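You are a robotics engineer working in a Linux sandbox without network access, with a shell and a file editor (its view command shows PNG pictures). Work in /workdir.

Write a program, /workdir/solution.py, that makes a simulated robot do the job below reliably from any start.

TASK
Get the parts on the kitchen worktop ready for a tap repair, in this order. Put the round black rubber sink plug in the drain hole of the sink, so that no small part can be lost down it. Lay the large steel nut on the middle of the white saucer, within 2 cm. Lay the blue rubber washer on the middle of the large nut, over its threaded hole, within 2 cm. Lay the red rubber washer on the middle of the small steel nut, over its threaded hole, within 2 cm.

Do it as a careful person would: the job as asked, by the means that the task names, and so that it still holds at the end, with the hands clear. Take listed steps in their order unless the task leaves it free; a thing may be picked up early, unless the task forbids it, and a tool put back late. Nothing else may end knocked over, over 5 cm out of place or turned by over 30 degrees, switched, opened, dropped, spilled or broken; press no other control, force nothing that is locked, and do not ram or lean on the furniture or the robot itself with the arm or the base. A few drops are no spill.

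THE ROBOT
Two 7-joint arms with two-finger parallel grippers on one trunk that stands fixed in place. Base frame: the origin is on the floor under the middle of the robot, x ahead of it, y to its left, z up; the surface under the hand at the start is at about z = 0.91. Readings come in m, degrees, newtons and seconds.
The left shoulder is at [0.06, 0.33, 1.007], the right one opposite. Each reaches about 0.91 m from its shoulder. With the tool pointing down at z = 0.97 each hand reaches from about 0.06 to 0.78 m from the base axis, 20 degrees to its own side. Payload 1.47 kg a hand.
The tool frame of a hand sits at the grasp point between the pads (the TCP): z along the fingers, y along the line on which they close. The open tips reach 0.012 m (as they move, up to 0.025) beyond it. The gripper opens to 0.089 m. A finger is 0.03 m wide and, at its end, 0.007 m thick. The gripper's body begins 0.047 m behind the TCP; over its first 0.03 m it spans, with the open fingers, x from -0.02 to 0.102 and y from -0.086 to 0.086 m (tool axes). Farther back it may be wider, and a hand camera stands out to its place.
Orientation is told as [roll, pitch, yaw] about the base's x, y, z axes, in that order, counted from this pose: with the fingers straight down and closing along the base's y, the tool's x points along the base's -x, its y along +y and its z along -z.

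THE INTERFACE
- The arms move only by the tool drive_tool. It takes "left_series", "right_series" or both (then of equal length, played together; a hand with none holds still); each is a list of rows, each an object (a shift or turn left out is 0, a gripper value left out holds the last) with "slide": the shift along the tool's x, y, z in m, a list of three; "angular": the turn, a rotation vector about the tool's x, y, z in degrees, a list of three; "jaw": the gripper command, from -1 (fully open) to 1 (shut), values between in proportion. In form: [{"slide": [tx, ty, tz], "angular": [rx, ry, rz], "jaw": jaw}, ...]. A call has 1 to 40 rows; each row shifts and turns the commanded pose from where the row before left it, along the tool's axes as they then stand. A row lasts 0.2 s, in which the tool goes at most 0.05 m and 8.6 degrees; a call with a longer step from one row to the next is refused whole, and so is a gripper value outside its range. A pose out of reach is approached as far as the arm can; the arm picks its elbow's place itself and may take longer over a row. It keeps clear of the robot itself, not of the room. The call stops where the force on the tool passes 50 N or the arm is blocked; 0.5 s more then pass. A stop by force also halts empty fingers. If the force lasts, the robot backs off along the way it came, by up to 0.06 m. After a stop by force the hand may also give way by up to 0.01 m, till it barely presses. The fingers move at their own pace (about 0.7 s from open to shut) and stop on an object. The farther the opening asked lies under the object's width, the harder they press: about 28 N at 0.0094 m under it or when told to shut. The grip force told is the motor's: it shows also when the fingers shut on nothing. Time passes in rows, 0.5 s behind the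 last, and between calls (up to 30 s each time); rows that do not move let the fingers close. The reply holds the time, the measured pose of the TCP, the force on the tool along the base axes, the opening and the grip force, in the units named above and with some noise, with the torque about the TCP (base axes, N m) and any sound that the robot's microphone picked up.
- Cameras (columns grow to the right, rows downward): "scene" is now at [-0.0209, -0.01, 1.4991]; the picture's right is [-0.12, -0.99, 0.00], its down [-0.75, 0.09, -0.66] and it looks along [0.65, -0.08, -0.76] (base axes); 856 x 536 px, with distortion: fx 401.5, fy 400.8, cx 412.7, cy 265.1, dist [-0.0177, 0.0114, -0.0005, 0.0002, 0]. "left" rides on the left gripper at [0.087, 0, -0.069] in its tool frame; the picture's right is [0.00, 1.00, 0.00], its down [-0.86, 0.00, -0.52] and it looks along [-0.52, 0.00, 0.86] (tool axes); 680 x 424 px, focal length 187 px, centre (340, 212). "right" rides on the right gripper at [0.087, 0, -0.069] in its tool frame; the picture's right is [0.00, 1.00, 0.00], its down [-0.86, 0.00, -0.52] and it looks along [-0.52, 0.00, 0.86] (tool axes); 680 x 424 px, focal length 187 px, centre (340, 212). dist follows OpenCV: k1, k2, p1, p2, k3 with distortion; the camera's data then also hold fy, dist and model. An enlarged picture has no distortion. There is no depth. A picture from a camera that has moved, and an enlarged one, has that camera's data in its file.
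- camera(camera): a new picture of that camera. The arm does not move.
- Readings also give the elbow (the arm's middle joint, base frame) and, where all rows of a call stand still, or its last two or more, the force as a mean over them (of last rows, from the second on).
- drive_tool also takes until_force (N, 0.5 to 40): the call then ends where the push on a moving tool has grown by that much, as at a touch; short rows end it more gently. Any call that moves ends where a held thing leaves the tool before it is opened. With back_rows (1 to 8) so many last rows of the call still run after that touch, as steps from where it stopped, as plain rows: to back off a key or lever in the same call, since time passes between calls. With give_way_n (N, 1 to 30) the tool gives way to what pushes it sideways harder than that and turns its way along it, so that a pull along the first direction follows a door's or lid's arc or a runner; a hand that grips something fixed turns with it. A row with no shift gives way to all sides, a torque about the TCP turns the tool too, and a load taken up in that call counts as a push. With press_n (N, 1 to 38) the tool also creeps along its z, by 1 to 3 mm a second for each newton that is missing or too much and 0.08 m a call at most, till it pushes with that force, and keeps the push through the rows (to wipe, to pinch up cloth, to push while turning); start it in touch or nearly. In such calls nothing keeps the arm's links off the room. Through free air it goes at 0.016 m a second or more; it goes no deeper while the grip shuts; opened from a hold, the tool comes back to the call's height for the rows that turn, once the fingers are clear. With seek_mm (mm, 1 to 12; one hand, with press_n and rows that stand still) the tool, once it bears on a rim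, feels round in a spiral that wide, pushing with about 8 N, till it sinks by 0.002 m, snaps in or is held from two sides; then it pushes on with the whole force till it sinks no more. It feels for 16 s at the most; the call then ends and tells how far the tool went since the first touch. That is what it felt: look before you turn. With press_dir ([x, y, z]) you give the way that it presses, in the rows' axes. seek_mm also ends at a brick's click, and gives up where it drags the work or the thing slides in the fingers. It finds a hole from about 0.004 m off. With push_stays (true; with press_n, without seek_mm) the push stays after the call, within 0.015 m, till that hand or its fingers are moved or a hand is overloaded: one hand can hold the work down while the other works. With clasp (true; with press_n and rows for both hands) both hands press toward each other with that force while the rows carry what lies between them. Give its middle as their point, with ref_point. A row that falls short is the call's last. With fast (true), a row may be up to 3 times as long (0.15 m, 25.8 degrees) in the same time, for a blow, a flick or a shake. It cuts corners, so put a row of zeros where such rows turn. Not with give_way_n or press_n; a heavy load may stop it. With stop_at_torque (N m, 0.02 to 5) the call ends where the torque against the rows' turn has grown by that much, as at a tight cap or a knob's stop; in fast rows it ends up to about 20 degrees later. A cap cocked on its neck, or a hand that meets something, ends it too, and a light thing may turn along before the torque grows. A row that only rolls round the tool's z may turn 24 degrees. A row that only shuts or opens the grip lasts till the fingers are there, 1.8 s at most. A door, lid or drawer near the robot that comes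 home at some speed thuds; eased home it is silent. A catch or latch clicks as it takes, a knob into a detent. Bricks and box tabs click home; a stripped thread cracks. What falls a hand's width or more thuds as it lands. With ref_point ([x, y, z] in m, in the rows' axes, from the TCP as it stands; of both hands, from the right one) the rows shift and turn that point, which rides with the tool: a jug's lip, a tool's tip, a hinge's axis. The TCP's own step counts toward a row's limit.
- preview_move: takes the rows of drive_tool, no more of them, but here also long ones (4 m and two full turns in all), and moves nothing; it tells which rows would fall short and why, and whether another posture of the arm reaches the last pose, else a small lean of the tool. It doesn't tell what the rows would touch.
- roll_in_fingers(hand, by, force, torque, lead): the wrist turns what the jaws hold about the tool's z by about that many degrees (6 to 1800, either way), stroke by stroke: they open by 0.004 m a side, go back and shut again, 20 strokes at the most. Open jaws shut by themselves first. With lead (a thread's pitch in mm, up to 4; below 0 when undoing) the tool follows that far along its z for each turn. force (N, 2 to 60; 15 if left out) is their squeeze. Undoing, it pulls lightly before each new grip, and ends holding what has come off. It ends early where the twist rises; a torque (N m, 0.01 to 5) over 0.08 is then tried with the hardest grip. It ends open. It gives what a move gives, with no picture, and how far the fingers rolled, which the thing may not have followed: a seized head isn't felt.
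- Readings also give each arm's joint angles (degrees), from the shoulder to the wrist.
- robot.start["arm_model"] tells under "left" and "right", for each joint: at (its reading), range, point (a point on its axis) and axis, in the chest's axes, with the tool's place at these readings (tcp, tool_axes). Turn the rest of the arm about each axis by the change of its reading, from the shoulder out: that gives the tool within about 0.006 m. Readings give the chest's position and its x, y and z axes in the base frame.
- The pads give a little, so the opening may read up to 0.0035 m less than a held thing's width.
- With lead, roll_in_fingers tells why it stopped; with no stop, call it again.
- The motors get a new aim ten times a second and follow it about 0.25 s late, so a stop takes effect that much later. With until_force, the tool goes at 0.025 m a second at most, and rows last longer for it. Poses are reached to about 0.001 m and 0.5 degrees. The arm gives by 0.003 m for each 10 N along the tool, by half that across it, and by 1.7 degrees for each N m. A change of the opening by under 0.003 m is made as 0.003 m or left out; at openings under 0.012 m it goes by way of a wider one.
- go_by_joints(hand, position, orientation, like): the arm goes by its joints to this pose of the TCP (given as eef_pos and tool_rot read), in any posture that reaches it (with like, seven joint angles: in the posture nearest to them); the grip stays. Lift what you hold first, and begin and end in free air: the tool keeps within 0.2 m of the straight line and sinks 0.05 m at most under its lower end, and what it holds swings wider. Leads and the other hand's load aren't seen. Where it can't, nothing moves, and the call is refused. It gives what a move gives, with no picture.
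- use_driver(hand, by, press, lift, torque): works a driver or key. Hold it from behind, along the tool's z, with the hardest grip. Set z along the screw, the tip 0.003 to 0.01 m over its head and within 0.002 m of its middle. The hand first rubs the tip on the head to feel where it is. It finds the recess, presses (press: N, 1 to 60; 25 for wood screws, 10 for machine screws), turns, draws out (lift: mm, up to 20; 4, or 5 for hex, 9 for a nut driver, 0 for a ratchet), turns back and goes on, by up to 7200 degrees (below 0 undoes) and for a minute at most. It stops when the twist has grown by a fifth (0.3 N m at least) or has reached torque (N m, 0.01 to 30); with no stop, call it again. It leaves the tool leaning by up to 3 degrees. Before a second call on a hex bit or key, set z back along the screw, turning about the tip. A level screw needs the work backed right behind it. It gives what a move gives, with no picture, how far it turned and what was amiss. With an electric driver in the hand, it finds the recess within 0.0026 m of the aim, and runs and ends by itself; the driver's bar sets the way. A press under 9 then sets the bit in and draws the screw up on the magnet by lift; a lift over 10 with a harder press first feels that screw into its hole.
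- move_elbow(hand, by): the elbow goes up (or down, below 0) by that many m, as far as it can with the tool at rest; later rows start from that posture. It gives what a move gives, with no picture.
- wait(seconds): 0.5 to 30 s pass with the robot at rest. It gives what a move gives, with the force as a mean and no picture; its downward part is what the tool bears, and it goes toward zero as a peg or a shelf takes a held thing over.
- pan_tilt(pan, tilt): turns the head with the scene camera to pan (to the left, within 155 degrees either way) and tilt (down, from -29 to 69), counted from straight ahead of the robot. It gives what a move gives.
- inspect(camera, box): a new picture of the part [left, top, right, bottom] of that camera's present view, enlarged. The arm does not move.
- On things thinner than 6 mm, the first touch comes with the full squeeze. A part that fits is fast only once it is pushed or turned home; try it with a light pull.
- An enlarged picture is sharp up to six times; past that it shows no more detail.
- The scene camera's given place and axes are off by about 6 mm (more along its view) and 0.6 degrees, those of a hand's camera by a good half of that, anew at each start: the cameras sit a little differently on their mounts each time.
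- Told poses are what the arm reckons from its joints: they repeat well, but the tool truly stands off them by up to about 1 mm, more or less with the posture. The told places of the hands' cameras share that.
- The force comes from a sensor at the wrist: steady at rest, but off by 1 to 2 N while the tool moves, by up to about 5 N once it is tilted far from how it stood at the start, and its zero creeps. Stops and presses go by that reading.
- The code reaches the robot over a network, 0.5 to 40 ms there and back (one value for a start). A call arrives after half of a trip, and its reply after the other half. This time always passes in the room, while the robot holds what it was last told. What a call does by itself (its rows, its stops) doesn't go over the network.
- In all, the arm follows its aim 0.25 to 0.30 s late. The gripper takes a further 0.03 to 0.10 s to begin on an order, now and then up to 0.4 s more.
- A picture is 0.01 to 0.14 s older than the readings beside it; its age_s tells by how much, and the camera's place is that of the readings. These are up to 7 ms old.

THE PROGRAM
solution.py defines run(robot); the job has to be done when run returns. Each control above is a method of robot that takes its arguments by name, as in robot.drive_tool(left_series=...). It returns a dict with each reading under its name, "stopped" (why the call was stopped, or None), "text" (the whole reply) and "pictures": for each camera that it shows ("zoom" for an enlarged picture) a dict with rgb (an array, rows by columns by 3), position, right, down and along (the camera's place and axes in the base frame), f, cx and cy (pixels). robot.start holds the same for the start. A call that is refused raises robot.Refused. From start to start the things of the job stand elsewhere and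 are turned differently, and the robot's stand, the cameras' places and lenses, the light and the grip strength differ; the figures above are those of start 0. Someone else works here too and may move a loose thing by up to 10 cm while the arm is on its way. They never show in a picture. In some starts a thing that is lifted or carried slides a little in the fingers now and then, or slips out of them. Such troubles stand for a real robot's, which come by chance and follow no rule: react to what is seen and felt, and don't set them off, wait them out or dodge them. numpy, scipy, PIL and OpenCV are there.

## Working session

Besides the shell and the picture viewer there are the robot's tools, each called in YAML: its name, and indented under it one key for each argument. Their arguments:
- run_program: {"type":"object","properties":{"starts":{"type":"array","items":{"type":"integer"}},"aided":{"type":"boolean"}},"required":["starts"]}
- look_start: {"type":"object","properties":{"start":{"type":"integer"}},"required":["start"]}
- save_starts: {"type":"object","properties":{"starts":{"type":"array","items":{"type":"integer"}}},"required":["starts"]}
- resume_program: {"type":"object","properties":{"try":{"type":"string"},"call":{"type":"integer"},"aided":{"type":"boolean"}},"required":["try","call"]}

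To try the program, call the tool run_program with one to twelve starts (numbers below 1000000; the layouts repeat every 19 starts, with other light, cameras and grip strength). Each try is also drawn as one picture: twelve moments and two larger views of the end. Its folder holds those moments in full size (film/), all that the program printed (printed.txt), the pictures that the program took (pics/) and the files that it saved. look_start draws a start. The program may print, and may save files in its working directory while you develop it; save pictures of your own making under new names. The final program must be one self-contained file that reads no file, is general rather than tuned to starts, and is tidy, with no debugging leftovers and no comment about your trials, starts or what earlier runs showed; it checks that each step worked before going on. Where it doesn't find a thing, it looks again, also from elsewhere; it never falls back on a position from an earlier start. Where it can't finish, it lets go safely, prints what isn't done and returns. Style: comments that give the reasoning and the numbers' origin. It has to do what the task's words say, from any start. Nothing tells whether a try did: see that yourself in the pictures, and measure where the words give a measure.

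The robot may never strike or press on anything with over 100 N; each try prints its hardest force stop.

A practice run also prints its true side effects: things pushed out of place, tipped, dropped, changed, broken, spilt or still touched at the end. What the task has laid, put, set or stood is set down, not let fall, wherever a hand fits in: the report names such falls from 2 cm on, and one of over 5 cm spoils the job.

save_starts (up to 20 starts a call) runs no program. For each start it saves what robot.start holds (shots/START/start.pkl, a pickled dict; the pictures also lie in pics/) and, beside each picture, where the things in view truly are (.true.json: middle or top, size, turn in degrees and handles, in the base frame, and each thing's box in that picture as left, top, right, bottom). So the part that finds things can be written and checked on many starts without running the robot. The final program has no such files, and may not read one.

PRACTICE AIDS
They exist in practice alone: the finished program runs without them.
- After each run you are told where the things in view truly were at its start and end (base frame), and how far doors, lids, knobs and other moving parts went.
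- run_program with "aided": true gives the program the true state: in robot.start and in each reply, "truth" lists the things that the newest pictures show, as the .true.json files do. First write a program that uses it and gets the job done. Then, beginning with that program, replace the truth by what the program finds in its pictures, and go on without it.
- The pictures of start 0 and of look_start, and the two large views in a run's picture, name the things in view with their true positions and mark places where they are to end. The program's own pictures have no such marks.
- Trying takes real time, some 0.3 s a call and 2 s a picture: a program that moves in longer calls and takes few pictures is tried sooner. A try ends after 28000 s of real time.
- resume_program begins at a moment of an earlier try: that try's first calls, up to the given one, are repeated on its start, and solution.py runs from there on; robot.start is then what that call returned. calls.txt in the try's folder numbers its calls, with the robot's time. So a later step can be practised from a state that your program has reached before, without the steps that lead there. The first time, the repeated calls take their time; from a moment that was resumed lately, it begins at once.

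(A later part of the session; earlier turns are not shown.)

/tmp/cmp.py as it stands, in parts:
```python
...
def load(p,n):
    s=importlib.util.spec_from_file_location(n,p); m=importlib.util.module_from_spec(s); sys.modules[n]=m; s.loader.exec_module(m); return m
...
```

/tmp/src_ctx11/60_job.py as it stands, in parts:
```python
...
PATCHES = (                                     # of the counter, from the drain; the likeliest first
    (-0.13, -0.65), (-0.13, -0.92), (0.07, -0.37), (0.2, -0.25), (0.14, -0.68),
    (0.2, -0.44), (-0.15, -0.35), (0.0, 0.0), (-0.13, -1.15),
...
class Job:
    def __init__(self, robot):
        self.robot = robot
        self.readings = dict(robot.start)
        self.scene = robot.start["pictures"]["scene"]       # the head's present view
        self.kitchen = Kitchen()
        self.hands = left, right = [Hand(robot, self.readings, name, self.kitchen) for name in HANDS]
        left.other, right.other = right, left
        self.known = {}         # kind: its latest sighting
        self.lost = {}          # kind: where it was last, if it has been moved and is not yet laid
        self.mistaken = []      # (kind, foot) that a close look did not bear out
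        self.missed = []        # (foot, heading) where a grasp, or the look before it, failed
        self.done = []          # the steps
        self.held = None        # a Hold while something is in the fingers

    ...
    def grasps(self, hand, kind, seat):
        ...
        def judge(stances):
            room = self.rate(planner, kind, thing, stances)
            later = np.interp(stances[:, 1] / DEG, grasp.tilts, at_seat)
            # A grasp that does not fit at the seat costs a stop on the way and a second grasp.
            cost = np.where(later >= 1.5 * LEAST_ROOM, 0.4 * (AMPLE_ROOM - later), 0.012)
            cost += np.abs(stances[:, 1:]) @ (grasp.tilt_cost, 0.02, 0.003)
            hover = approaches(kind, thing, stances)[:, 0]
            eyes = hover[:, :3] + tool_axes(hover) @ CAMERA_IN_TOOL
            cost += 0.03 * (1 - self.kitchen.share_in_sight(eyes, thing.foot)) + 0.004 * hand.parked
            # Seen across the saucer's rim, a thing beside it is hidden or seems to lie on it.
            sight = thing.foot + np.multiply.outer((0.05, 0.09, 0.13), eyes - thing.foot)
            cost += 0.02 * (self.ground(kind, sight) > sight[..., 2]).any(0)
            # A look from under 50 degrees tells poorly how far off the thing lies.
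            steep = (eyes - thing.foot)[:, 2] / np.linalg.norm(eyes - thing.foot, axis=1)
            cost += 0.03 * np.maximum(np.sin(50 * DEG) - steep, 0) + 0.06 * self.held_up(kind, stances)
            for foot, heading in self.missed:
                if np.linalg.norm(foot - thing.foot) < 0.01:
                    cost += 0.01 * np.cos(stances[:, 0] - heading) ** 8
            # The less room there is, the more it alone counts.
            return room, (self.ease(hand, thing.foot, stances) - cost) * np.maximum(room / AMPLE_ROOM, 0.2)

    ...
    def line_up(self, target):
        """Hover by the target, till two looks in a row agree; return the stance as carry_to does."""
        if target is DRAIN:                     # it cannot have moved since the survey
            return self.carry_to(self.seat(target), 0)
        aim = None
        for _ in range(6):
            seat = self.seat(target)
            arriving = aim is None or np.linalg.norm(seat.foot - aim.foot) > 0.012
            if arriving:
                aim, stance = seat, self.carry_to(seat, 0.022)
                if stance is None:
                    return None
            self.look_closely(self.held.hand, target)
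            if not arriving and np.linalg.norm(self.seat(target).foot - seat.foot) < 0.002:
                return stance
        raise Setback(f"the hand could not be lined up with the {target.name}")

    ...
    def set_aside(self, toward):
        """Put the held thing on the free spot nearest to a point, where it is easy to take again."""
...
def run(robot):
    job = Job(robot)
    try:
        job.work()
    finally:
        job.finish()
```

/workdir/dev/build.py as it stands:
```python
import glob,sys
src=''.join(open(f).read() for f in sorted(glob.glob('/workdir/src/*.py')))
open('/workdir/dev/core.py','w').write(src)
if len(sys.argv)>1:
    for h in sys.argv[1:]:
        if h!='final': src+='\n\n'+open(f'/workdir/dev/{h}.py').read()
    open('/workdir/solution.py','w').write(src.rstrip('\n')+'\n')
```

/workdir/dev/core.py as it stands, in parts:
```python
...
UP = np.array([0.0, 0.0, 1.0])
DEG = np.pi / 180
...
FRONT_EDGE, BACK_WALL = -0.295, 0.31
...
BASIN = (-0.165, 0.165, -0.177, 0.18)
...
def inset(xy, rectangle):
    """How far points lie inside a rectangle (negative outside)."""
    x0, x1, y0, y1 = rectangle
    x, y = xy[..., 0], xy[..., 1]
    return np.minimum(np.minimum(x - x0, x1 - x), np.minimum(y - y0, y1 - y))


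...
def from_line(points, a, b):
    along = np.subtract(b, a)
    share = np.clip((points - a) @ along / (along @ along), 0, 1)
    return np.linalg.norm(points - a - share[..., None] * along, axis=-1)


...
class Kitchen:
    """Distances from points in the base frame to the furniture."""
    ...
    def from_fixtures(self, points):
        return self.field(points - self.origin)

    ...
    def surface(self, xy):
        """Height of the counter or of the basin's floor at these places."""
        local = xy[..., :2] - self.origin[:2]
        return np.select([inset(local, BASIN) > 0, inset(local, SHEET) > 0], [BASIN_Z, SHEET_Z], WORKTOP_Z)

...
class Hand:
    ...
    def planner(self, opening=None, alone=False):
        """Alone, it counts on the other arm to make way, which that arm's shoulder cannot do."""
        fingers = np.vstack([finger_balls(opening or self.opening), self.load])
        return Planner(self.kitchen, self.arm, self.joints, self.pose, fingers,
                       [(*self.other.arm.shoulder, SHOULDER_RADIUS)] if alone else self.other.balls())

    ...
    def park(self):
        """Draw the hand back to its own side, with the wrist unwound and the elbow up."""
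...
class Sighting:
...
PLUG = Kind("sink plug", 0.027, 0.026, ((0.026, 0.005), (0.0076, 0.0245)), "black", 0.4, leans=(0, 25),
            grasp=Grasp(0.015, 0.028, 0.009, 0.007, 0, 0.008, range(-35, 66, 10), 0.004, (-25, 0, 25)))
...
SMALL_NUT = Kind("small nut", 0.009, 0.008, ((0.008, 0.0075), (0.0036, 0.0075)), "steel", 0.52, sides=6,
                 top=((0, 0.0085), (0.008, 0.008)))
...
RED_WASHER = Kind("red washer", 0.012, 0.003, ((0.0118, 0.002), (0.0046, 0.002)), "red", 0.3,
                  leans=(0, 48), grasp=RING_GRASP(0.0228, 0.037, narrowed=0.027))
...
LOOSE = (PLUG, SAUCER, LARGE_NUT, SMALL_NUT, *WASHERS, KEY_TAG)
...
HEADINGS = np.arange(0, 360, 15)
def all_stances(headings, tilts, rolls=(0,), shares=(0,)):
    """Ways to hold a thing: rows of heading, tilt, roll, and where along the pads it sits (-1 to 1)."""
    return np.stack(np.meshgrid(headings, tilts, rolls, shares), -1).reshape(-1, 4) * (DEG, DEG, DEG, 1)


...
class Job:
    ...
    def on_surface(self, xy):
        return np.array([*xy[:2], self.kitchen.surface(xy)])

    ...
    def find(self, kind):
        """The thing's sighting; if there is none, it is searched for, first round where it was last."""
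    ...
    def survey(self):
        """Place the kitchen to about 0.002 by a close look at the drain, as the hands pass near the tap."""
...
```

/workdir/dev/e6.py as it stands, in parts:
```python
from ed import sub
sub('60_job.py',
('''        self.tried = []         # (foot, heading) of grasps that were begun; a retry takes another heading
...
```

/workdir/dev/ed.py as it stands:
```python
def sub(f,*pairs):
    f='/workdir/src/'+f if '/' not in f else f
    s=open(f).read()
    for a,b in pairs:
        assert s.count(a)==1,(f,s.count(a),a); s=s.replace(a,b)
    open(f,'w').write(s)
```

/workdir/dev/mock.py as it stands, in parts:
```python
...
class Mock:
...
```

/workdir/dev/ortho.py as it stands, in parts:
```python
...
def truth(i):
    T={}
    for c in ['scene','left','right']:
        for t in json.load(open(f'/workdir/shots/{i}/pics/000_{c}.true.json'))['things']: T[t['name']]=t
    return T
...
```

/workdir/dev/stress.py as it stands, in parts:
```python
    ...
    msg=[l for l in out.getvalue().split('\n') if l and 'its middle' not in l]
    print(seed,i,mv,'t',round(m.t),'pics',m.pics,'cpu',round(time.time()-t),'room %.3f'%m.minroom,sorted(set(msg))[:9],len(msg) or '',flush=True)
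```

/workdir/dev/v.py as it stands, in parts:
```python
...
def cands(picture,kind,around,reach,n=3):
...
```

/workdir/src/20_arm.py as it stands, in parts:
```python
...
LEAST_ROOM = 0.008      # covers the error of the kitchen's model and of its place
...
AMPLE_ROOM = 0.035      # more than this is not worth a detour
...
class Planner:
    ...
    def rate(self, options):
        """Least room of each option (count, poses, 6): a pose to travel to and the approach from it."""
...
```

```bash
cd /workdir/dev; OMP_NUM_THREADS=1 python3 stress.py 28 29 v | tail -42 | cut -c1-170
```

```text
    left [-0.185  0.145  1.02 ] [0. 0. 0.] merit 0.037 n 125 q [-16. -35.  -5. 140.  -3.  76. -19.] 0.1s
    right [-0.305 -0.815  1.02 ] [0. 0. 0.] merit 0.041 n 214 q [-21. -51. -20. 146. -16.  84. -32.] 0.1s
    left [-0.049  0.     0.915] [0. 0. 0.] merit 0.067 n 42 q [ -9.  -6.  14. 133.   2.  53.   3.] 0.1s
    left [ 0.027 -0.46   0.987] [-25.   7.   0.] merit 0.037 n 808 q [ 30.  50.  37.  48. -32.  83.  32.] 0.7s
    left [-0.007  0.001  0.842] [-6.  7. -0.] merit 0.0379 n 30 q [-30.   6.  34. 136.  -6.  32.   2.] 0.7s
The sink plug is on the drain, 0.000 m from its middle.
    left [-0.245  0.145  1.1  ] [0. 0. 0.] merit 0.0382 n 167 q [-38. -45.   6. 132.   5.  93. -33.] 0.1s
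    right [-0.27  -0.856  0.98 ] [-34.   0.  -0.] merit 0.0338 n 37 q [-56. -34.   5. 145.   3.  69. -19.] 0.0s
    right [-0.242 -0.6    0.985] [12.  0. -0.] merit 0.0377 n 33 q [-24. -58.  22. 154.  19.  82. -27.] 0.5s
The large nut is on the saucer, 0.000 m from its middle.
    right [-0.252 -0.682  0.976] [45.  0. -0.] merit 0.033 n 347 q [-22. -54.   5. 157.   4.  78. -65.] 0.1s
    right [-0.241 -0.602  0.993] [18.  0. -0.] merit 0.0379 n 32 q [-23. -57.  20. 152.  17.  83. -32.] 0.4s
The blue washer is on the large nut, 0.000 m from its middle.
    right [-0.179 -0.65   1.058] [0. 0. 0.] merit 0.0829 n 60 q [-35. -41.  21. 135.  14.  85. -20.] 0.0s
    right [-0.167 -0.889  1.058] [320.   0.   0.] merit 0.0796 n 66 q [-56. -16.  12. 118.   3.  78.  -5.] 0.1s
    right [-0.231 -0.969  0.976] [-45.   0.  -0.] merit 0.026 n 628 q [-61. -10.   5. 127.   1.  64. -12.] 0.0s
    right [-0.06  -0.82   0.976] [-30.   0.  -0.] merit 0.038 n 57 q [-48.  -4.  22. 120.   2.  64.   3.] 0.1s
    right [-0.06  -0.82   0.976] [-30.   0.  -0.] merit 0.026 n 609 q [-48.  -4.  22. 120.   2.  64.   3.] 0.0s
    right [-0.06  -0.82   0.976] [-30.   0.  -0.] merit 0.038 n 56 q [-48.  -4.  22. 120.   2.  64.   3.] 0.0s
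    right [-0.06  -0.82   0.976] [-30.   0.  -0.] merit 0.026 n 609 q [-48.  -4.  22. 120.   2.  64.   3.] 0.0s
    right [-0.06  -0.82   0.976] [-30.   0.  -0.] merit 0.038 n 56 q [-48.  -4.  22. 120.   2.  64.   3.] 0.0s
    right [-0.06  -0.82   0.976] [-30.   0.  -0.] merit 0.026 n 609 q [-48.  -4.  22. 120.   2.  64.   3.] 0.0s
    right [-0.06  -0.82   0.976] [-30.   0.  -0.] merit 0.038 n 56 q [-48.  -4.  22. 120.   2.  64.   3.] 0.0s
    right [-0.06  -0.82   0.976] [-30.   0.  -0.] merit 0.026 n 609 q [-48.  -4.  22. 120.   2.  64.   3.] 0.0s
    right [-0.06  -0.82   0.976] [-30.   0.  -0.] merit 0.038 n 56 q [-48.  -4.  22. 120.   2.  64.   3.] 0.0s
    right [-0.06  -0.82   0.976] [-30.   0.  -0.] merit 0.026 n 609 q [-48.  -4.  22. 120.   2.  64.   3.] 0.1s
    right [-0.06  -0.82   0.976] [-30.   0.  -0.] merit 0.038 n 56 q [-48.  -4.  22. 120.   2.  64.   3.] 0.0s
    right [-0.06  -0.82   0.976] [-30.   0.  -0.] merit 0.026 n 609 q [-48.  -4.  22. 120.   2.  64.   3.] 0.0s
    right [-0.06  -0.82   0.976] [-30.   0.  -0.] merit 0.038 n 56 q [-48.  -4.  22. 120.   2.  64.   3.] 0.0s
    right [-0.06  -0.82   0.976] [-30.   0.  -0.] merit 0.026 n 609 q [-48.  -4.  22. 120.   2.  64.   3.] 0.0s
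    right [-0.06  -0.82   0.976] [-30.   0.  -0.] merit 0.038 n 56 q [-48.  -4.  22. 120.   2.  64.   3.] 0.0s
    right [-0.06  -0.82   0.976] [-30.   0.  -0.] merit 0.026 n 609 q [-48.  -4.  22. 120.   2.  64.   3.] 0.0s
    right [-0.06  -0.82   0.976] [-30.   0.  -0.] merit 0.038 n 56 q [-48.  -4.  22. 120.   2.  64.   3.] 0.1s
    right [-0.06  -0.82   0.976] [-30.   0.  -0.] merit 0.026 n 609 q [-48.  -4.  22. 120.   2.  64.   3.] 0.0s
    right [-0.06  -0.82   0.976] [-30.   0.  -0.] merit 0.038 n 56 q [-48.  -4.  22. 120.   2.  64.   3.] 0.0s
    right [-0.305 -0.815  1.1  ] [0. 0. 0.] merit 0.041 n 181 q [-48. -44.  -1. 132.  -1.  93. -49.] 0.1s
Not done: the red washer is not on the small nut.

28 9 small nut [ 0.01  -0.977] t 299 pics 74 cpu 12 room 0.019 ['    left [ 0.027 -0.46   0.987] [-25.   7.   0.] merit 0.037 n 808 q [ 30.  50.  37.  48. -32.  83.  32.]
```

```bash
cd /workdir/dev; cat > /tmp/k.py <<'EOF'
import sys; sys.path.insert(0,'/workdir/dev')
import mock; from mock import *
np.set_printoptions(linewidth=200,suppress=True)
mock.VERB=False
for lay in (9,0,16):
  m=Mock(lay); j=Job(m); j.survey(); h=j.hands[1]; h.park(); print(m.o)
  for xy in [(0.01,-0.977),(0.025,-0.977),(0.0,-0.977),(0.05,-0.9),(0.08,-0.87),(0.135,-0.86),(0.1,-0.85)]:
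    seat=Sighting(j.on_surface(m.o[:2]+xy)+0.008*UP)
    kind=RED_WASHER; tilts=range(-48,57,8)
    p=h.planner(kind.grasp.opening,alone=True)
    r=j.rate(p,kind,seat,all_stances(HEADINGS,tilts)).reshape(len(tilts),-1).max(1)
    print(xy,'gap',round(np.hypot(xy[0]-.135,xy[1]+.98)-.088,3),(1000*r).round())
print(list(tilts))
EOF
OMP_NUM_THREADS=1 python3 /tmp/k.py; python3 - <<'EOF'
import sys; sys.path.insert(0,'/workdir/dev')
import ortho, numpy as np
for i in range(19):
    T=ortho.truth(i); o=np.array(T['sink outlet']['top'])
    print(i,[(n[:6],(np.array(T[n]['centre'])-o)[:2].round(2).tolist(),round(float(np.hypot(*((np.array(T[n]['centre'])-o)[:2]-(.135,-.98))))-.088,2)) for n in ('m ten nut','saucer') if n in T and np.hypot(*((np.array(T[n]['centre'])-o)[:2]-(.135,-.98)))<.3])
EOF
```

```text
[0.525 0.295 0.767]
(0.01, -0.977) gap 0.037 [ -4.  12.  16.  12.   2.  -5. -11. -16. -10.  -3.   2.   6.  19.  24.]
(0.025, -0.977) gap 0.022 [ -4.   4.   2.  -3. -13. -20. -26. -29. -24. -17. -11.  -9.   4.   9.]
(0.0, -0.977) gap 0.047 [-4. 12. 26. 22. 10.  4. -1. -7. -1.  6. 12. 15. 29. 25.]
(0.05, -0.9) gap 0.029 [ -4.  10.   8.   4.  -6. -13. -20. -24. -18. -10.  -6.  -3.  11.  12.]
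(0.08, -0.87) gap 0.035 [ -4.  12.  14.  10.   0.  -8. -13. -17. -11.  -5.  -1.   4.  12.  13.]
(0.135, -0.86) gap 0.032 [ -4.   9.   8.   7.  -4. -11. -16. -22. -16.  -9.  -2.   0.  10.  10.]
(0.1, -0.85) gap 0.047 [-4. 12. 26. 21.  9.  3. -2. -8. -2.  5. 12. 15. 16. 20.]
[0.525 0.295 0.767]
(0.01, -0.977) gap 0.037 [ -4.  12.  16.  12.   2.  -5. -11. -16. -10.  -3.   2.   6.  19.  24.]
(0.025, -0.977) gap 0.022 [ -4.   4.   2.  -3. -13. -20. -26. -29. -24. -17. -11.  -9.   4.   9.]
(0.0, -0.977) gap 0.047 [-4. 12. 26. 22. 10.  3. -1. -7. -1.  6. 12. 15. 29. 25.]
(0.05, -0.9) gap 0.029 [ -4.  10.   8.   4.  -6. -13. -20. -24. -18. -10.  -6.  -3.  11.  12.]
(0.08, -0.87) gap 0.035 [ -4.  12.  14.  10.   0.  -8. -13. -17. -11.  -5.  -1.   4.  12.  13.]
(0.135, -0.86) gap 0.032 [ -4.   9.   8.   7.  -4. -11. -16. -22. -16.  -9.  -2.   0.  10.  10.]
(0.1, -0.85) gap 0.047 [-4. 12. 26. 21.  9.  3. -2. -8. -2.  5. 12. 15. 16. 20.]
[0.575 0.345 0.767]
(0.01, -0.977) gap 0.037 [ -4.  12.  16.  12.   2.  -5. -11. -16. -10.  -3.   2.   6.  19.  24.]
(0.025, -0.977) gap 0.022 [ -4.   4.   2.  -3. -13. -20. -26. -29. -24. -17. -11.  -9.   4.   9.]
(0.0, -0.977) gap 0.047 [-4. 12. 26. 22. 11.  4. -1. -7. -1.  6. 12. 15. 29. 25.]
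(0.05, -0.9) gap 0.029 [ -4.  10.   8.   4.  -6. -13. -20. -24. -18. -10.  -6.  -3.  11.  12.]
(0.08, -0.87) gap 0.035 [ -4.  12.  14.  10.   0.  -8. -13. -17. -11.  -5.  -1.   4.  12.  12.]
(0.135, -0.86) gap 0.032 [ -4.   9.   8.   7.  -4. -11. -16. -22. -16.  -9.  -2.   0.  10.  10.]
(0.1, -0.85) gap 0.047 [-4. 12. 26. 21.  9.  3. -2. -8. -2.  5. 12. 15. 18. 18.]
[-48, -40, -32, -24, -16, -8, 0, 8, 16, 24, 32, 40, 48, 56]
0 []
1 [('m ten ', [0.01, -0.79], 0.14)]
2 []
3 [('m ten ', [-0.07, -0.96], 0.12)]
4 [('saucer', [-0.0, -0.76], 0.17)]
5 []
6 []
7 []
8 []
9 [('m ten ', [-0.05, -0.92], 0.11)]
10 [('m ten ', [-0.01, -0.86], 0.1)]
11 []
12 [('saucer', [0.04, -0.72], 0.19)]
13 [('saucer', [-0.1, -0.87], 0.17)]
14 [('saucer', [0.01, -0.72], 0.21)]
15 []
16 [('saucer', [-0.07, -0.9], 0.13)]
17 [('saucer', [0.01, -0.8], 0.14)]
18 [('m ten ', [0.02, -0.84], 0.1)]
```

```bash
cd /workdir/dev && cat > /tmp/e2.py <<'EOF'
import sys; sys.path.insert(0,'/workdir/dev')
from ed import sub
sub('60_job.py',
('''        self.done = []          # the steps
''','''        self.relayed = set()    # kinds that were set aside, as their grasp did not fit at the seat
        self.done = []          # the steps
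'''),
('''0.4 * (AMPLE_ROOM - later), 0.012)
''','''0.4 * (AMPLE_ROOM - later), 0.012)
            if kind in self.relayed:            # for the second one, room at the seat is worth any tilt
                cost -= 5 * np.clip(later, 0, 2 * LEAST_ROOM)
'''),
('''        if stance is None:
            return self.set_aside(self.seat(target).foot)
''','''        if stance is None:
            self.relayed.add(kind)
            return self.set_aside(self.seat(target).foot)
'''))
EOF
cat > stress2.py <<'EOF'
"a thing is moved by up to 10 cm to the tightest place that it can get to (by the fixtures)"
import sys; sys.path.insert(0,'/workdir/dev')
import mock; from mock import *
import io,contextlib,traceback
mock.VERB="v" in sys.argv
for seed in range(int(sys.argv[1]),int(sys.argv[2]),int(sys.argv[3])):
    rng=np.random.default_rng(seed); i=seed%19; m=Mock(i); k=LOOSE[1+seed//19%5]; cands=[]
    for _ in range(400):
        a=rng.uniform(0,6.28); p=m.things[k].foot+rng.uniform(.04,.1)*np.array([np.cos(a),np.sin(a),0]); l=p-m.K.origin
        gap=m.K.from_fixtures((p+np.outer((.03,.06,.1,.15),UP))).min()
        if gap>k.radius+.01 and m.K.from_fixtures((p+.01*UP)[None])[0]>k.radius+.005 and inset(l,BASIN)<-k.radius and l[0]>FRONT_EDGE+k.radius and all(np.linalg.norm(t.foot-p)>kk.radius+k.radius+.02 for kk,t in m.things.items() if kk is not k): cands.append((gap,p))
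    if not cands: continue
    cands.sort(key=lambda c:c[0]); gap,p=cands[min(len(cands)-1,rng.integers(4))]
    if gap>0.085: continue
    p[2]=m.K.surface(p); m.things[k].foot=p
    t=time.time(); out=io.StringIO()
    with contextlib.redirect_stdout(out):
        try: run(m)
        except Exception as e: print('ABORT',repr(e),traceback.format_exc()[-300:] if not isinstance(e,Setback) else '')
    if mock.VERB: print(out.getvalue())
    msg=[l for l in out.getvalue().split('\n') if l and 'its middle' not in l and not l.startswith('   ')]
    print(seed,i,k.name,(p-m.o)[:2].round(3),'gap %.3f'%gap,'t',round(m.t),'room %.3f'%m.minroom,[s[:45] for s in sorted(set(msg))[:3]],len(msg) or '',flush=True)
EOF
(OMP_NUM_THREADS=1 timeout 280 python3 stress2.py 0 95 2 > /tmp/s1.txt 2>&1 & OMP_NUM_THREADS=1 timeout 280 python3 stress2.py 1 95 2 > /tmp/s2.txt 2>&1; wait); echo BEFORE; cat /tmp/s1.txt /tmp/s2.txt | wc -l; cat /tmp/s1.txt /tmp/s2.txt | sort -n | grep -v '\[\] $'
python3 /tmp/e2.py && cd .. && python3 dev/build.py final && cd dev
(OMP_NUM_THREADS=1 timeout 280 python3 stress2.py 0 95 2 > /tmp/s1.txt 2>&1 & OMP_NUM_THREADS=1 timeout 280 python3 stress2.py 1 95 2 > /tmp/s2.txt 2>&1; wait); echo AFTER; cat /tmp/s1.txt /tmp/s2.txt | wc -l; cat /tmp/s1.txt /tmp/s2.txt | sort -n | grep -v '\[\] $'
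```

```text
BEFORE
43
38 0 small nut [-0.286 -0.652] gap 0.070 t 285 room 0.030 ['Not done: the red washer is not on the small '] 1
39 1 small nut [ 0.056 -0.876] gap 0.043 t 497 room 0.024 ['Not done: the red washer is not on the small ', 'Setback: the small nut was not found.'] 4
41 3 small nut [ 0.022 -0.974] gap 0.025 t 292 room 0.035 ['Not done: the red washer is not on the small '] 1
44 6 small nut [-0.284 -0.671] gap 0.070 t 288 room 0.023 ['Not done: the red washer is not on the small '] 1
47 9 small nut [ 0.034 -0.936] gap 0.022 t 290 room 0.029 ['Not done: the red washer is not on the small '] 1
48 10 small nut [ 0.061 -0.898] gap 0.022 t 525 room 0.016 ['Not done: the red washer is not on the small ', 'Setback: the small nut was not found.'] 4
56 18 small nut [ 0.076 -0.885] gap 0.024 t 608 room 0.006 ['Not done: the red washer is not on the small ', 'Setback: the small nut was not found.'] 4
77 1 red washer [ 0.031 -0.942] gap 0.023 t 317 room 0.021 ['Not done: the red washer is not on the small ', 'Setback: no hand could be lined up with the r'] 11
AFTER
42
38 0 small nut [-0.286 -0.652] gap 0.070 t 285 room 0.030 ['Not done: the red washer is not on the small '] 1
39 1 small nut [ 0.056 -0.876] gap 0.043 t 497 room 0.024 ['Not done: the red washer is not on the small ', 'Setback: the small nut was not found.'] 4
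41 3 small nut [ 0.022 -0.974] gap 0.025 t 292 room 0.035 ['Not done: the red washer is not on the small '] 1
47 9 small nut [ 0.034 -0.936] gap 0.022 t 290 room 0.029 ['Not done: the red washer is not on the small '] 1
48 10 small nut [ 0.061 -0.898] gap 0.022 t 514 room 0.012 ['Not done: the red washer is not on the small ', 'Setback: the small nut was not found.'] 4
56 18 small nut [ 0.076 -0.885] gap 0.024 t 638 room 0.008 ['Not done: the red washer is not on the small ', 'Setback: the small nut was not found.'] 4
77 1 red washer [ 0.031 -0.942] gap 0.023 t 317 room 0.021 ['Not done: the red washer is not on the small ', 'Setback: no hand could be lined up with the r'] 11
```

```bash
cd /workdir/dev; OMP_NUM_THREADS=1 python3 stress2.py 38 39 1 v | tail -12 | cut -c1-150; sed -i 's/for lay in (9,0,16)/for lay in (0,)/; s/for xy in \[.*\]:/for xy in [(-.286,-.652),(-.27,-.652),(-.25,-.652),(-.286,-.6),(-.286,-.7)]:/' /tmp/k.py; OMP_NUM_THREADS=1 python3 /tmp/k.py; sed -n 1,40p events.py | cut -c1-220
```

```text
    right [-0.141 -0.66   0.978] [-15.  -8.  -0.] merit 0.0994 n 570 q [-36. -24.  25. 135.  11.  75.  -2.] 0.0s
    right [-0.141 -0.66   0.978] [-12.  -8.  -0.] merit 0.038 n 53 q [-35. -24.  25. 135.  10.  75.  -4.] 0.0s
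    right [-0.141 -0.66   0.978] [-15.  -8.  -0.] merit 0.0994 n 569 q [-36. -24.  25. 135.  11.  75.  -2.] 0.0s
    right [-0.141 -0.66   0.978] [-12.  -8.  -0.] merit 0.038 n 52 q [-35. -24.  25. 135.  10.  75.  -4.] 0.0s
    right [-0.141 -0.66   0.978] [-15.  -8.  -0.] merit 0.0994 n 569 q [-36. -24.  25. 135.  11.  75.  -2.] 0.0s
    right [-0.141 -0.66   0.978] [-12.  -8.  -0.] merit 0.038 n 52 q [-35. -24.  25. 135.  10.  75.  -4.] 0.0s
    right [-0.141 -0.66   0.978] [-15.  -8.  -0.] merit 0.0994 n 569 q [-36. -24.  25. 135.  11.  75.  -2.] 0.0s
    right [-0.141 -0.66   0.978] [-12.  -8.  -0.] merit 0.038 n 52 q [-35. -24.  25. 135.  10.  75.  -4.] 0.0s
    right [-0.305 -0.815  1.02 ] [0. 0. 0.] merit 0.041 n 179 q [-42. -47.  -5. 146.  -4.  81. -45.] 0.1s
Not done: the red washer is not on the small nut.

38 0 small nut [-0.286 -0.652] gap 0.070 t 287 room 0.031 ['Not done: the red washer is not on the small '] 1
[0.525 0.295 0.767]
(-0.286, -0.652) gap 0.446 [-4. 12. 29. 33. 21. 16. 13.  9. 12. 19. 24. 31. 31. 25.]
(-0.27, -0.652) gap 0.433 [-3. 12. 29. 35. 35. 32. 28. 24. 27. 35. 35. 35. 35. 25.]
(-0.25, -0.652) gap 0.418 [ 2. 12. 29. 35. 35. 35. 33. 35. 35. 35. 35. 35. 35. 25.]
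(-0.286, -0.6) gap 0.479 [-4. 12. 29. 31. 24. 17. 12.  8. 11. 19. 23. 30. 29. 25.]
(-0.286, -0.7) gap 0.418 [ 7. 17. 29. 35. 25. 19. 19. 19. 24. 32. 35. 35. 35. 26.]
[-48, -40, -32, -24, -16, -8, 0, 8, 16, 24, 32, 40, 48, 56]
"list mover events and slips in aided logs"
import pickle,glob,sys,numpy as np
np.set_printoptions(suppress=True,linewidth=200,precision=3)
N=['sink plug','m sixteen nut','m ten nut','trap washer','hose washer','saucer','key tag']
for d in sorted(glob.glob(f'/workdir/runs/{sys.argv[1]}*')):
    try: L=pickle.load(open(d+'/log.pkl','rb'))['log']
    except: continue
    T={};st={};tg={};asked={'left':.089,'right':.089}
    for i,(n,a,r) in enumerate(L):
        old=dict(T);pst=dict(st);st.update(r)
        for t in r.get('truth') or []: T[t['name']]=t
        for h in asked:
            for row in (a or {}).get(h+'_series',[]):
                if 'jaw' in row: asked[h]=(1-row['jaw'])/2*.089; tg[h]=st['t']
        if 'left the tool' in (r.get('stopped') or ''):
            h='left' if 'left_series' in a else 'right'; p=np.array(st[h+'_eef_pos'])
            k=min((k for k in N if k in old),key=lambda k:np.linalg.norm(np.array(old[k]['centre'])-pst[h+'_eef_pos']))
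            print(d[-12:],i,'SLIP',k,'after %.1f s (call began %.1f)'%(st['t']-tg[h],pst['t']-tg[h]),'at',p,'->',T[k]['centre'],'tilt',T[k]['tilt'])
        for k in N:
            if k in old and k in T and 'left_eef_pos' in pst:
                m=np.array(T[k]['centre'])-old[k]['centre']
                dist=min((np.linalg.norm(np.array(pst[h+'_eef_pos'])-old[k]['centre']),np.linalg.norm(np.array(st[h+'_eef_pos'])-old[k]['centre']),pst[h+'_width']>asked[h]+.0015,pst[h+'_grip_force']) for h in asked)
                if np.linalg.norm(m[:2])>.006 and abs(m[2])<.003 and T[k]['centre'][2]<.93 and T[k]['centre'][2]>.9: print(d[-12:],i,'MOVED',k,m,'hand dist before/after %.3f %.3f'%dist[:2],'grip',dist[3])
```

```bash
cd /workdir/dev && cat > /tmp/e3.py <<'EOF'
import sys; sys.path.insert(0,'/workdir/dev')
from ed import sub
sub('60_job.py',
('cost -= 5 * np.clip(later, 0, 2 * LEAST_ROOM)','cost -= 4 * np.maximum(later, 0)'),
('(0.14, -0.68),','(0.14, -0.76),'))
EOF
python3 /tmp/e3.py && cd .. && python3 dev/build.py final && cd dev
(OMP_NUM_THREADS=1 timeout 570 python3 stress2.py 0 190 2 > /tmp/s1.txt 2>&1 & OMP_NUM_THREADS=1 timeout 570 python3 stress2.py 1 190 2 > /tmp/s2.txt 2>&1; wait); cat /tmp/s1.txt /tmp/s2.txt | wc -l; cat /tmp/s1.txt /tmp/s2.txt | sort -n | grep -v '\[\] $'
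```

```text
101
41 3 small nut [ 0.022 -0.974] gap 0.025 t 292 room 0.026 ['Not done: the red washer is not on the small '] 1
47 9 small nut [ 0.034 -0.936] gap 0.022 t 288 room 0.029 ['Not done: the red washer is not on the small '] 1
48 10 small nut [ 0.061 -0.898] gap 0.022 t 302 room 0.012 ['Not done: the red washer is not on the small '] 1
56 18 small nut [ 0.076 -0.885] gap 0.024 t 350 room 0.007 ['Not done: the red washer is not on the small '] 1
77 1 red washer [ 0.031 -0.942] gap 0.023 t 318 room 0.029 ['Not done: the red washer is not on the small ', 'Setback: no hand could be lined up with the r'] 11
136 3 small nut [ 0.021 -0.975] gap 0.026 t 292 room 0.033 ['Not done: the red washer is not on the small '] 1
142 9 small nut [ 0.029 -0.955] gap 0.021 t 290 room 0.022 ['Not done: the red washer is not on the small '] 1
143 10 small nut [ 0.077 -0.888] gap 0.021 t 305 room 0.009 ['Not done: the red washer is not on the small '] 1
151 18 small nut [ 0.09  -0.883] gap 0.019 t 372 room 0.008 ['Not done: the red washer is not on the small '] 1
```

```bash
cd /workdir/dev && cat > /tmp/mv.py <<'EOF'
"where did the mover put things? from the run summaries kept in aided logs"
import sys,glob,pickle; sys.path.insert(0,'/workdir/dev')
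from core import *
K=Kitchen(); N=['sink plug','m sixteen nut','m ten nut','trap washer','hose washer','saucer']; seen=set()
for d in sorted(glob.glob('/workdir/runs/0*')):
    if 't_' in open(d+'/solution.py').read()[-0:0] : pass
    if '# experiment' in open(d+'/solution.py').read(): continue
    try: L=pickle.load(open(d+'/log.pkl','rb'))['log']
    except: continue
    T={};first={};grip=set()
    for n,a,r in L:
        for t in r.get('truth') or []:
            T[t['name']]=t; first.setdefault(t['name'],t)
    for k in ('m ten nut','saucer'):
        if k in T and 'sink outlet' in T:
            m=np.array(T[k]['centre'])-first[k]['centre']
            if np.linalg.norm(m)>.02:
                K.origin[:2]=T['sink outlet']['top'][:2]; p=np.array(T[k]['centre'])
                print(d[-12:],k,m[:2].round(3),(p-K.origin)[:2].round(3),'gap',K.from_fixtures(p+np.outer((.03,.1),UP)).min().round(3))
EOF
OMP_NUM_THREADS=1 python3 /tmp/mv.py
```

```text
014_start197 saucer [ 0.076 -0.031] [ 0.018 -0.643] gap 0.197
```

```bash
cd /workdir; cat > dev/t_tight.py <<'EOF'
# experiment: a pretend kettle stands right behind the target while a washer / the nut is laid
_ff = Kitchen.from_fixtures; _V = []
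def _from(self, points):
    d = _ff(self, points)
    for c in _V: d = np.minimum(d, from_line(points, c, c + 0.19 * UP) - 0.088)
    return d
Kitchen.from_fixtures = _from
_lay = Job.lay
def _l(self, step):
    _V.clear()
    if step.kind is not PLUG:
        t = self.find(step.target).foot; k = self.find(step.kind).foot
        away = (t - k) * (1, 1, 0); away /= np.linalg.norm(away) + 1e-9
        if not self.held: self.away = away + (0.7, 0, 0); self.away /= np.linalg.norm(self.away)
        _V.append(t + (0.088 + (0.04 if step.target is SMALL_NUT else 0.055)) * self.away)
    try: _lay(self, step)
    finally: _V.clear()
Job.lay = _l
_take = Job.take_up
def _tk(self, hand, kind, stance):
    print('  GRIP', kind.name, len(self.robot.log), (stance[0, :3] / DEG).round(), 'width', hand.opening)
    _take(self, hand, kind, stance)
Job.take_up = _tk
EOF
python3 dev/build.py log check verb t_tight
```

```text
(no output)
```

run_program:
  starts: [303,193,199]
  aided: true

```text
start 303: the program ran to its end; ended at 514 s after 344 calls; force stops 0; side effects: none; picture: runs/054_start303/film.png
truly, at the start (base frame, m): sink plug middle [0.711, 0.64, 0.925], turned 126.0 degrees; sink outlet top [0.525, 0.945, 0.767], turned -90.0 degrees; m sixteen nut middle [0.369, 0.414, 0.916], turned 80.0 degrees; saucer middle [0.553, 0.377, 0.919], turned 63.0 degrees; trap washer middle [0.443, 0.339, 0.911], turned 31.0 degrees; hose washer middle [0.469, 0.097, 0.911], turned 93.0 degrees; m ten nut middle [0.54, 0.106, 0.914], turned 86.0 degrees; kettle lid middle [0.661, -0.039, 1.136], turned to -0.0 degrees (shut 0.0, open 82.0); key tag middle [0.412, 0.19, 0.911], turned 0.0 degrees; kettle switch middle [0.58, -0.107, 0.948], turned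 to 0.0 degrees (shut 0.0, open 14.0); kettle middle [0.666, -0.064, 1.03], turned -78.0 degrees; kettle base middle [0.66, -0.035, 0.921], turned -78.0 degrees; cutlery drawer middle [0.448, -0.14, 0.797], slid to 0.0 (shut 0.0, open 0.42); dishwasher start key middle [0.248, 0.285, 0.815], slid to -0.0 (shut 0.0, open 0.003); tap lever middle [0.623, 0.626, 1.064], turned to -0.0 degrees (shut 0.0, open 28.0)
truly, at the end (base frame, m): sink outlet top [0.525, 0.945, 0.767], turned -90.0 degrees; m sixteen nut middle [0.553, 0.378, 0.921], turned -126.0 degrees; saucer middle [0.553, 0.377, 0.919], turned 63.0 degrees; trap washer middle [0.554, 0.378, 0.929], turned -138.0 degrees; hose washer middle [0.465, 0.121, 0.911], turned 94.0 degrees; m ten nut middle [0.54, 0.106, 0.914], turned 86.0 degrees; dishwasher start key middle [0.248, 0.285, 0.815], slid to -0.0 (shut 0.0, open 0.003); cutlery drawer middle [0.448, -0.14, 0.797], slid to 0.0 (shut 0.0, open 0.42); key tag middle [0.412, 0.19, 0.911], turned 0.0 degrees; kettle switch middle [0.58, -0.107, 0.948], turned to 0.0 degrees (shut 0.0, open 14.0); dish cloth middle [0.608, 0.705, 0.997], its own corners [[0.633, 0.67, 0.944], [0.598, 0.756, 0.957], [0.579, 0.751, 0.958], [0.611, 0.664, 0.945]], 20% lying open
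truly, parts that move: kettle lid turns from 0 (shut) to 82 (open) degrees: -0 at the start, -0 to -0 on the way, -0 at the end; kettle switch turns from 0 (shut) to 14 (open) degrees: 0 at the start, 0 to 0 on the way, 0 at the end; cutlery drawer slides from 0 (shut) to 420 (open) mm: 0 at the start, 0 to 0 on the way, 0 at the end; dishwasher start key slides from 0 (shut) to 3 (open) mm: -0 at the start, -0 to -0 on the way, -0 at the end; tap lever turns from 0 (shut) to 28 (open) degrees: -0 at the start, -0 to -0 on the way, -0 at the end; soap pump slides from 0 (shut) to 13 (open) mm: -0 at the start, -0 to -0 on the way, -0 at the end; dishwasher door turns from 0 (shut) to 89 (open) degrees: 0 at the start, 0 to 0 on the way, 0 at the end; portion drawer slides from 0 (shut) to 420 (open) mm: 0 at the start, 0 to 0 on the way, 0 at the end
  GRIP sink plug 55 [29. 15. 25.] width 0.0181
The sink plug is on the drain, 0.002 m from its middle.
  GRIP large nut 83 [50.  0.  0.] width 0.0289
  GRIP large nut 101 [310. -30.   0.] width 0.0289
The large nut is on the saucer, 0.001 m from its middle.
  GRIP blue washer 126 [30.  0.  0.] width 0.0344
  GRIP blue washer 145 [  0. -24.   0.] width 0.0348
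The blue washer is on the large nut, 0.001 m from its middle.
  GRIP red washer 168 [300.   0.   0.] width 0.0237
  GRIP red washer 187 [285. -24.   0.] width 0.0229
  GRIP red washer 206 [285. -24.   0.] width 0.0229
  GRIP red washer 225 [285. -24.   0.] width 0.0233
  GRIP red washer 244 [285. -24.   0.] width 0.0233
Setback: it slipped out of the fingers.
  GRIP red washer 257 [285. -24.   0.] width 0.0233
  GRIP red washer 276 [285. -24.   0.] width 0.0229
  GRIP red washer 295 [285. -24.   0.] width 0.0229
  GRIP red washer 314 [285. -24.   0.] width 0.0233
  GRIP red washer 333 [285. -24.   0.] width 0.0233
Not done: the red washer is not on the small nut.
cpu 92 wall 474

start 193: the program ran to its end; ended at 494 s after 356 calls; force stops 0; side effects: none; picture: runs/054_start193/film.png
truly, at the start (base frame, m): sink plug middle [0.52, 0.051, 0.925], turned -70.0 degrees; sink outlet top [0.525, 0.345, 0.767], turned -90.0 degrees; m sixteen nut middle [0.383, -0.463, 0.916], turned -160.0 degrees; saucer middle [0.53, -0.358, 0.919], turned -29.0 degrees; trap washer middle [0.294, -0.384, 0.911], turned -60.0 degrees; hose washer middle [0.364, -0.522, 0.911], turned 147.0 degrees; m ten nut middle [0.452, -0.61, 0.914], turned 119.0 degrees; tap lever middle [0.623, 0.026, 1.064], turned to -0.0 degrees (shut 0.0, open 28.0); key tag middle [0.32, -0.558, 0.911], turned 0.0 degrees; dish cloth middle [0.608, 0.105, 0.997], its own corners [[0.633, 0.07, 0.944], [0.598, 0.156, 0.957], [0.579, 0.151, 0.958], [0.611, 0.064, 0.945]], 20% lying open; kettle lid middle [0.661, -0.639, 1.136], turned to -0.0 degrees (shut 0.0, open 82.0); kettle middle [0.666, -0.664, 1.03], turned -78.0 degrees; kettle switch middle [0.58, -0.707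, 0.948], turned to 0.0 degrees (shut 0.0, open 14.0); kettle base middle [0.66, -0.635, 0.921], turned -78.0 degrees; dishwasher start key middle [0.248, -0.315, 0.815], slid to -0.0 (shut 0.0, open 0.003); kettle cord middle [0.747, -0.266, 0.945]
truly, at the end (base frame, m): sink plug middle [0.525, 0.346, 0.78], turned -15.0 degrees; sink outlet top [0.525, 0.345, 0.767], turned -90.0 degrees; m sixteen nut middle [0.531, -0.359, 0.921], turned -175.0 degrees; saucer middle [0.531, -0.358, 0.919], turned -29.0 degrees; trap washer middle [0.532, -0.359, 0.929], turned -179.0 degrees; hose washer middle [0.466, -0.476, 0.911], turned 158.0 degrees; m ten nut middle [0.452, -0.61, 0.914], turned 119.0 degrees; key tag middle [0.32, -0.558, 0.911], turned 0.0 degrees; dishwasher start key middle [0.248, -0.315, 0.815], slid to -0.0 (shut 0.0, open 0.003); cutlery drawer middle [0.448, -0.74, 0.797], slid to 0.0 (shut 0.0, open 0.42); sponge middle [0.582, 0.6, 0.926]; kettle switch middle [0.58, -0.707, 0.948], turned to 0.0 degrees (shut 0.0, open 14.0)
truly, parts that move: tap lever turns from 0 (shut) to 28 (open) degrees: -0 at the start, -0 to -0 on the way, -0 at the end; kettle lid turns from 0 (shut) to 82 (open) degrees: -0 at the start, -0 to -0 on the way, -0 at the end; kettle switch turns from 0 (shut) to 14 (open) degrees: 0 at the start, 0 to 0 on the way, 0 at the end; dishwasher start key slides from 0 (shut) to 3 (open) mm: -0 at the start, -0 to -0 on the way, -0 at the end; cutlery drawer slides from 0 (shut) to 420 (open) mm: 0 at the start, 0 to 0 on the way, 0 at the end; dishwasher door turns from 0 (shut) to 89 (open) degrees: 0 at the start, 0 to 0 on the way, 0 at the end
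  GRIP sink plug 25 [284.  20.  14.] width 0.0168
The sink plug is on the drain, 0.001 m from its middle.
  GRIP large nut 55 [350.   0.   0.] width 0.0288
  GRIP large nut 74 [343. -20.   0.] width 0.0288
Setback: it slipped out of the fingers.
Setback: the large nut is not where it was seen.
  GRIP large nut 92 [220. -30.   0.] width 0.0288
The large nut is on the saucer, 0.001 m from its middle.
  GRIP blue washer 121 [330.   0.   0.] width 0.0348
  GRIP blue washer 141 [345. -24.   0.] width 0.0348
The blue washer is on the large nut, 0.002 m from its middle.
  GRIP red washer 165 [300.   0.   0.] width 0.0236
  GRIP red washer 185 [345. -24.   0.] width 0.024
  GRIP red washer 205 [345. -24.   0.] width 0.024
  GRIP red washer 225 [345. -24.   0.] width 0.024
  GRIP red washer 245 [345. -24.   0.] width 0.0236
  GRIP red washer 265 [345. -24.   0.] width 0.0232
  GRIP red washer 285 [345. -24.   0.] width 0.0228
  GRIP red washer 305 [345. -24.   0.] width 0.0228
  GRIP red washer 325 [345. -24.   0.] width 0.0232
  GRIP red washer 345 [345. -24.   0.] width 0.0232
Not done: the red washer is not on the small nut.
cpu 101 wall 477

start 199: the program ran to its end; ended at 495 s after 361 calls; force stops 0; side effects: none; picture: runs/054_start199/film.png
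truly, at the start (base frame, m): sink plug middle [0.559, -0.168, 0.925], turned -106.0 degrees; sink outlet top [0.525, 0.295, 0.767], turned -90.0 degrees; m sixteen nut middle [0.255, -0.561, 0.916], turned -64.0 degrees; saucer middle [0.305, -0.3, 0.919], turned -179.0 degrees; trap washer middle [0.273, -0.387, 0.911], turned -84.0 degrees; hose washer middle [0.294, -0.674, 0.911], turned -159.0 degrees; m ten nut middle [0.471, -0.625, 0.914], turned -111.0 degrees; key tag middle [0.32, -0.576, 0.911], turned 0.0 degrees; tap lever middle [0.623, -0.024, 1.064], turned to -0.0 degrees (shut 0.0, open 28.0); dish cloth middle [0.608, 0.055, 0.997], its own corners [[0.633, 0.02, 0.944], [0.598, 0.106, 0.957], [0.579, 0.101, 0.958], [0.611, 0.014, 0.945]], 20% lying open; kettle lid middle [0.661, -0.689, 1.136], turned to -0.0 degrees (shut 0.0, open 82.0); kettle switch middle [0.58, -0.757, 0.948], turned to 0.0 degrees (shut 0.0, open 14.0); dishwasher start key middle [0.248, -0.365, 0.815], slid to -0.0 (shut 0.0, open 0.003); kettle middle [0.666, -0.714, 1.03], turned -78.0 degrees; kettle base middle [0.66, -0.685, 0.921], turned -78.0 degrees; cutlery drawer middle [0.448, -0.79, 0.797], slid to 0.0 (shut 0.0, open 0.42)
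truly, at the end (base frame, m): sink plug middle [0.525, 0.296, 0.78], turned -82.0 degrees; sink outlet top [0.525, 0.295, 0.767], turned -90.0 degrees; m sixteen nut middle [0.305, -0.3, 0.921], turned -109.0 degrees; saucer middle [0.305, -0.3, 0.919], turned -179.0 degrees; trap washer middle [0.306, -0.301, 0.929], turned 152.0 degrees; hose washer middle [0.465, -0.524, 0.911], turned -99.0 degrees; m ten nut middle [0.471, -0.625, 0.914], turned -111.0 degrees; key tag middle [0.32, -0.576, 0.911], turned 0.0 degrees; dishwasher start key middle [0.248, -0.365, 0.815], slid to -0.0 (shut 0.0, open 0.003); sponge middle [0.582, 0.55, 0.926]; dishwasher rinse key middle [0.248, -0.276, 0.835], slid to -0.0 (shut 0.0, open 0.003); dishwasher quick key middle [0.248, -0.238, 0.835], slid to -0.0 (shut 0.0, open 0.003); washing-up liquid bottle middle [0.715, 0.55, 1.04], turned -48.0 degrees; cutlery drawer middle [0.448, -0.79, 0.797], slid to 0.0 (shut 0.0, open 0.42); kettle switch middle [0.58, -0.757, 0.948], turned to 0.0 degrees (shut 0.0, open 14.0)
truly, parts that move: tap lever turns from 0 (shut) to 28 (open) degrees: -0 at the start, -0 to -0 on the way, -0 at the end; kettle lid turns from 0 (shut) to 82 (open) degrees: -0 at the start, -0 to -0 on the way, -0 at the end; kettle switch turns from 0 (shut) to 14 (open) degrees: 0 at the start, 0 to 0 on the way, 0 at the end; dishwasher start key slides from 0 (shut) to 3 (open) mm: -0 at the start, -0 to -0 on the way, -0 at the end; cutlery drawer slides from 0 (shut) to 420 (open) mm: 0 at the start, 0 to 0 on the way, 0 at the end; soap pump slides from 0 (shut) to 13 (open) mm: -0 at the start, -0 to -0 on the way, -0 at the end; dishwasher power key slides from 0 (shut) to 3 (open) mm: -0 at the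 start, -0 to -0 on the way, -0 at the end; portion drawer slides from 0 (shut) to 420 (open) mm: 0 at the start, 0 to 0 on the way, 0 at the end
  GRIP sink plug 27 [318.   8.  -0.] width 0.0147
The sink plug is on the drain, 0.001 m from its middle.
  GRIP large nut 59 [327.   0.   0.] width 0.0288
  GRIP large nut 78 [-24. -20.   0.] width 0.0288
The large nut is on the saucer, 0.001 m from its middle.
  GRIP blue washer 105 [45.  0.  0.] width 0.0359
  GRIP blue washer 125 [345. -24.   0.] width 0.0349
The blue washer is on the large nut, 0.001 m from its middle.
  GRIP red washer 175 [315.   0.   0.] width 0.0235
Setback: it slipped out of the fingers.
  GRIP red washer 190 [300. -24.   0.] width 0.0231
  GRIP red washer 212 [  0. -24.   0.] width 0.0235
Setback: it slipped out of the fingers.
  GRIP red washer 230 [345. -24.   0.] width 0.0231
  GRIP red washer 250 [345. -24.   0.] width 0.0229
  GRIP red washer 270 [345. -24.   0.] width 0.0229
  GRIP red washer 290 [345. -24.   0.] width 0.0229
  GRIP red washer 310 [345. -24.   0.] width 0.0231
  GRIP red washer 330 [345. -24.   0.] width 0.0235
  GRIP red washer 350 [345. -24.   0.] width 0.0235
Not done: the red washer is not on the small nut.
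cpu 93 wall 473
```

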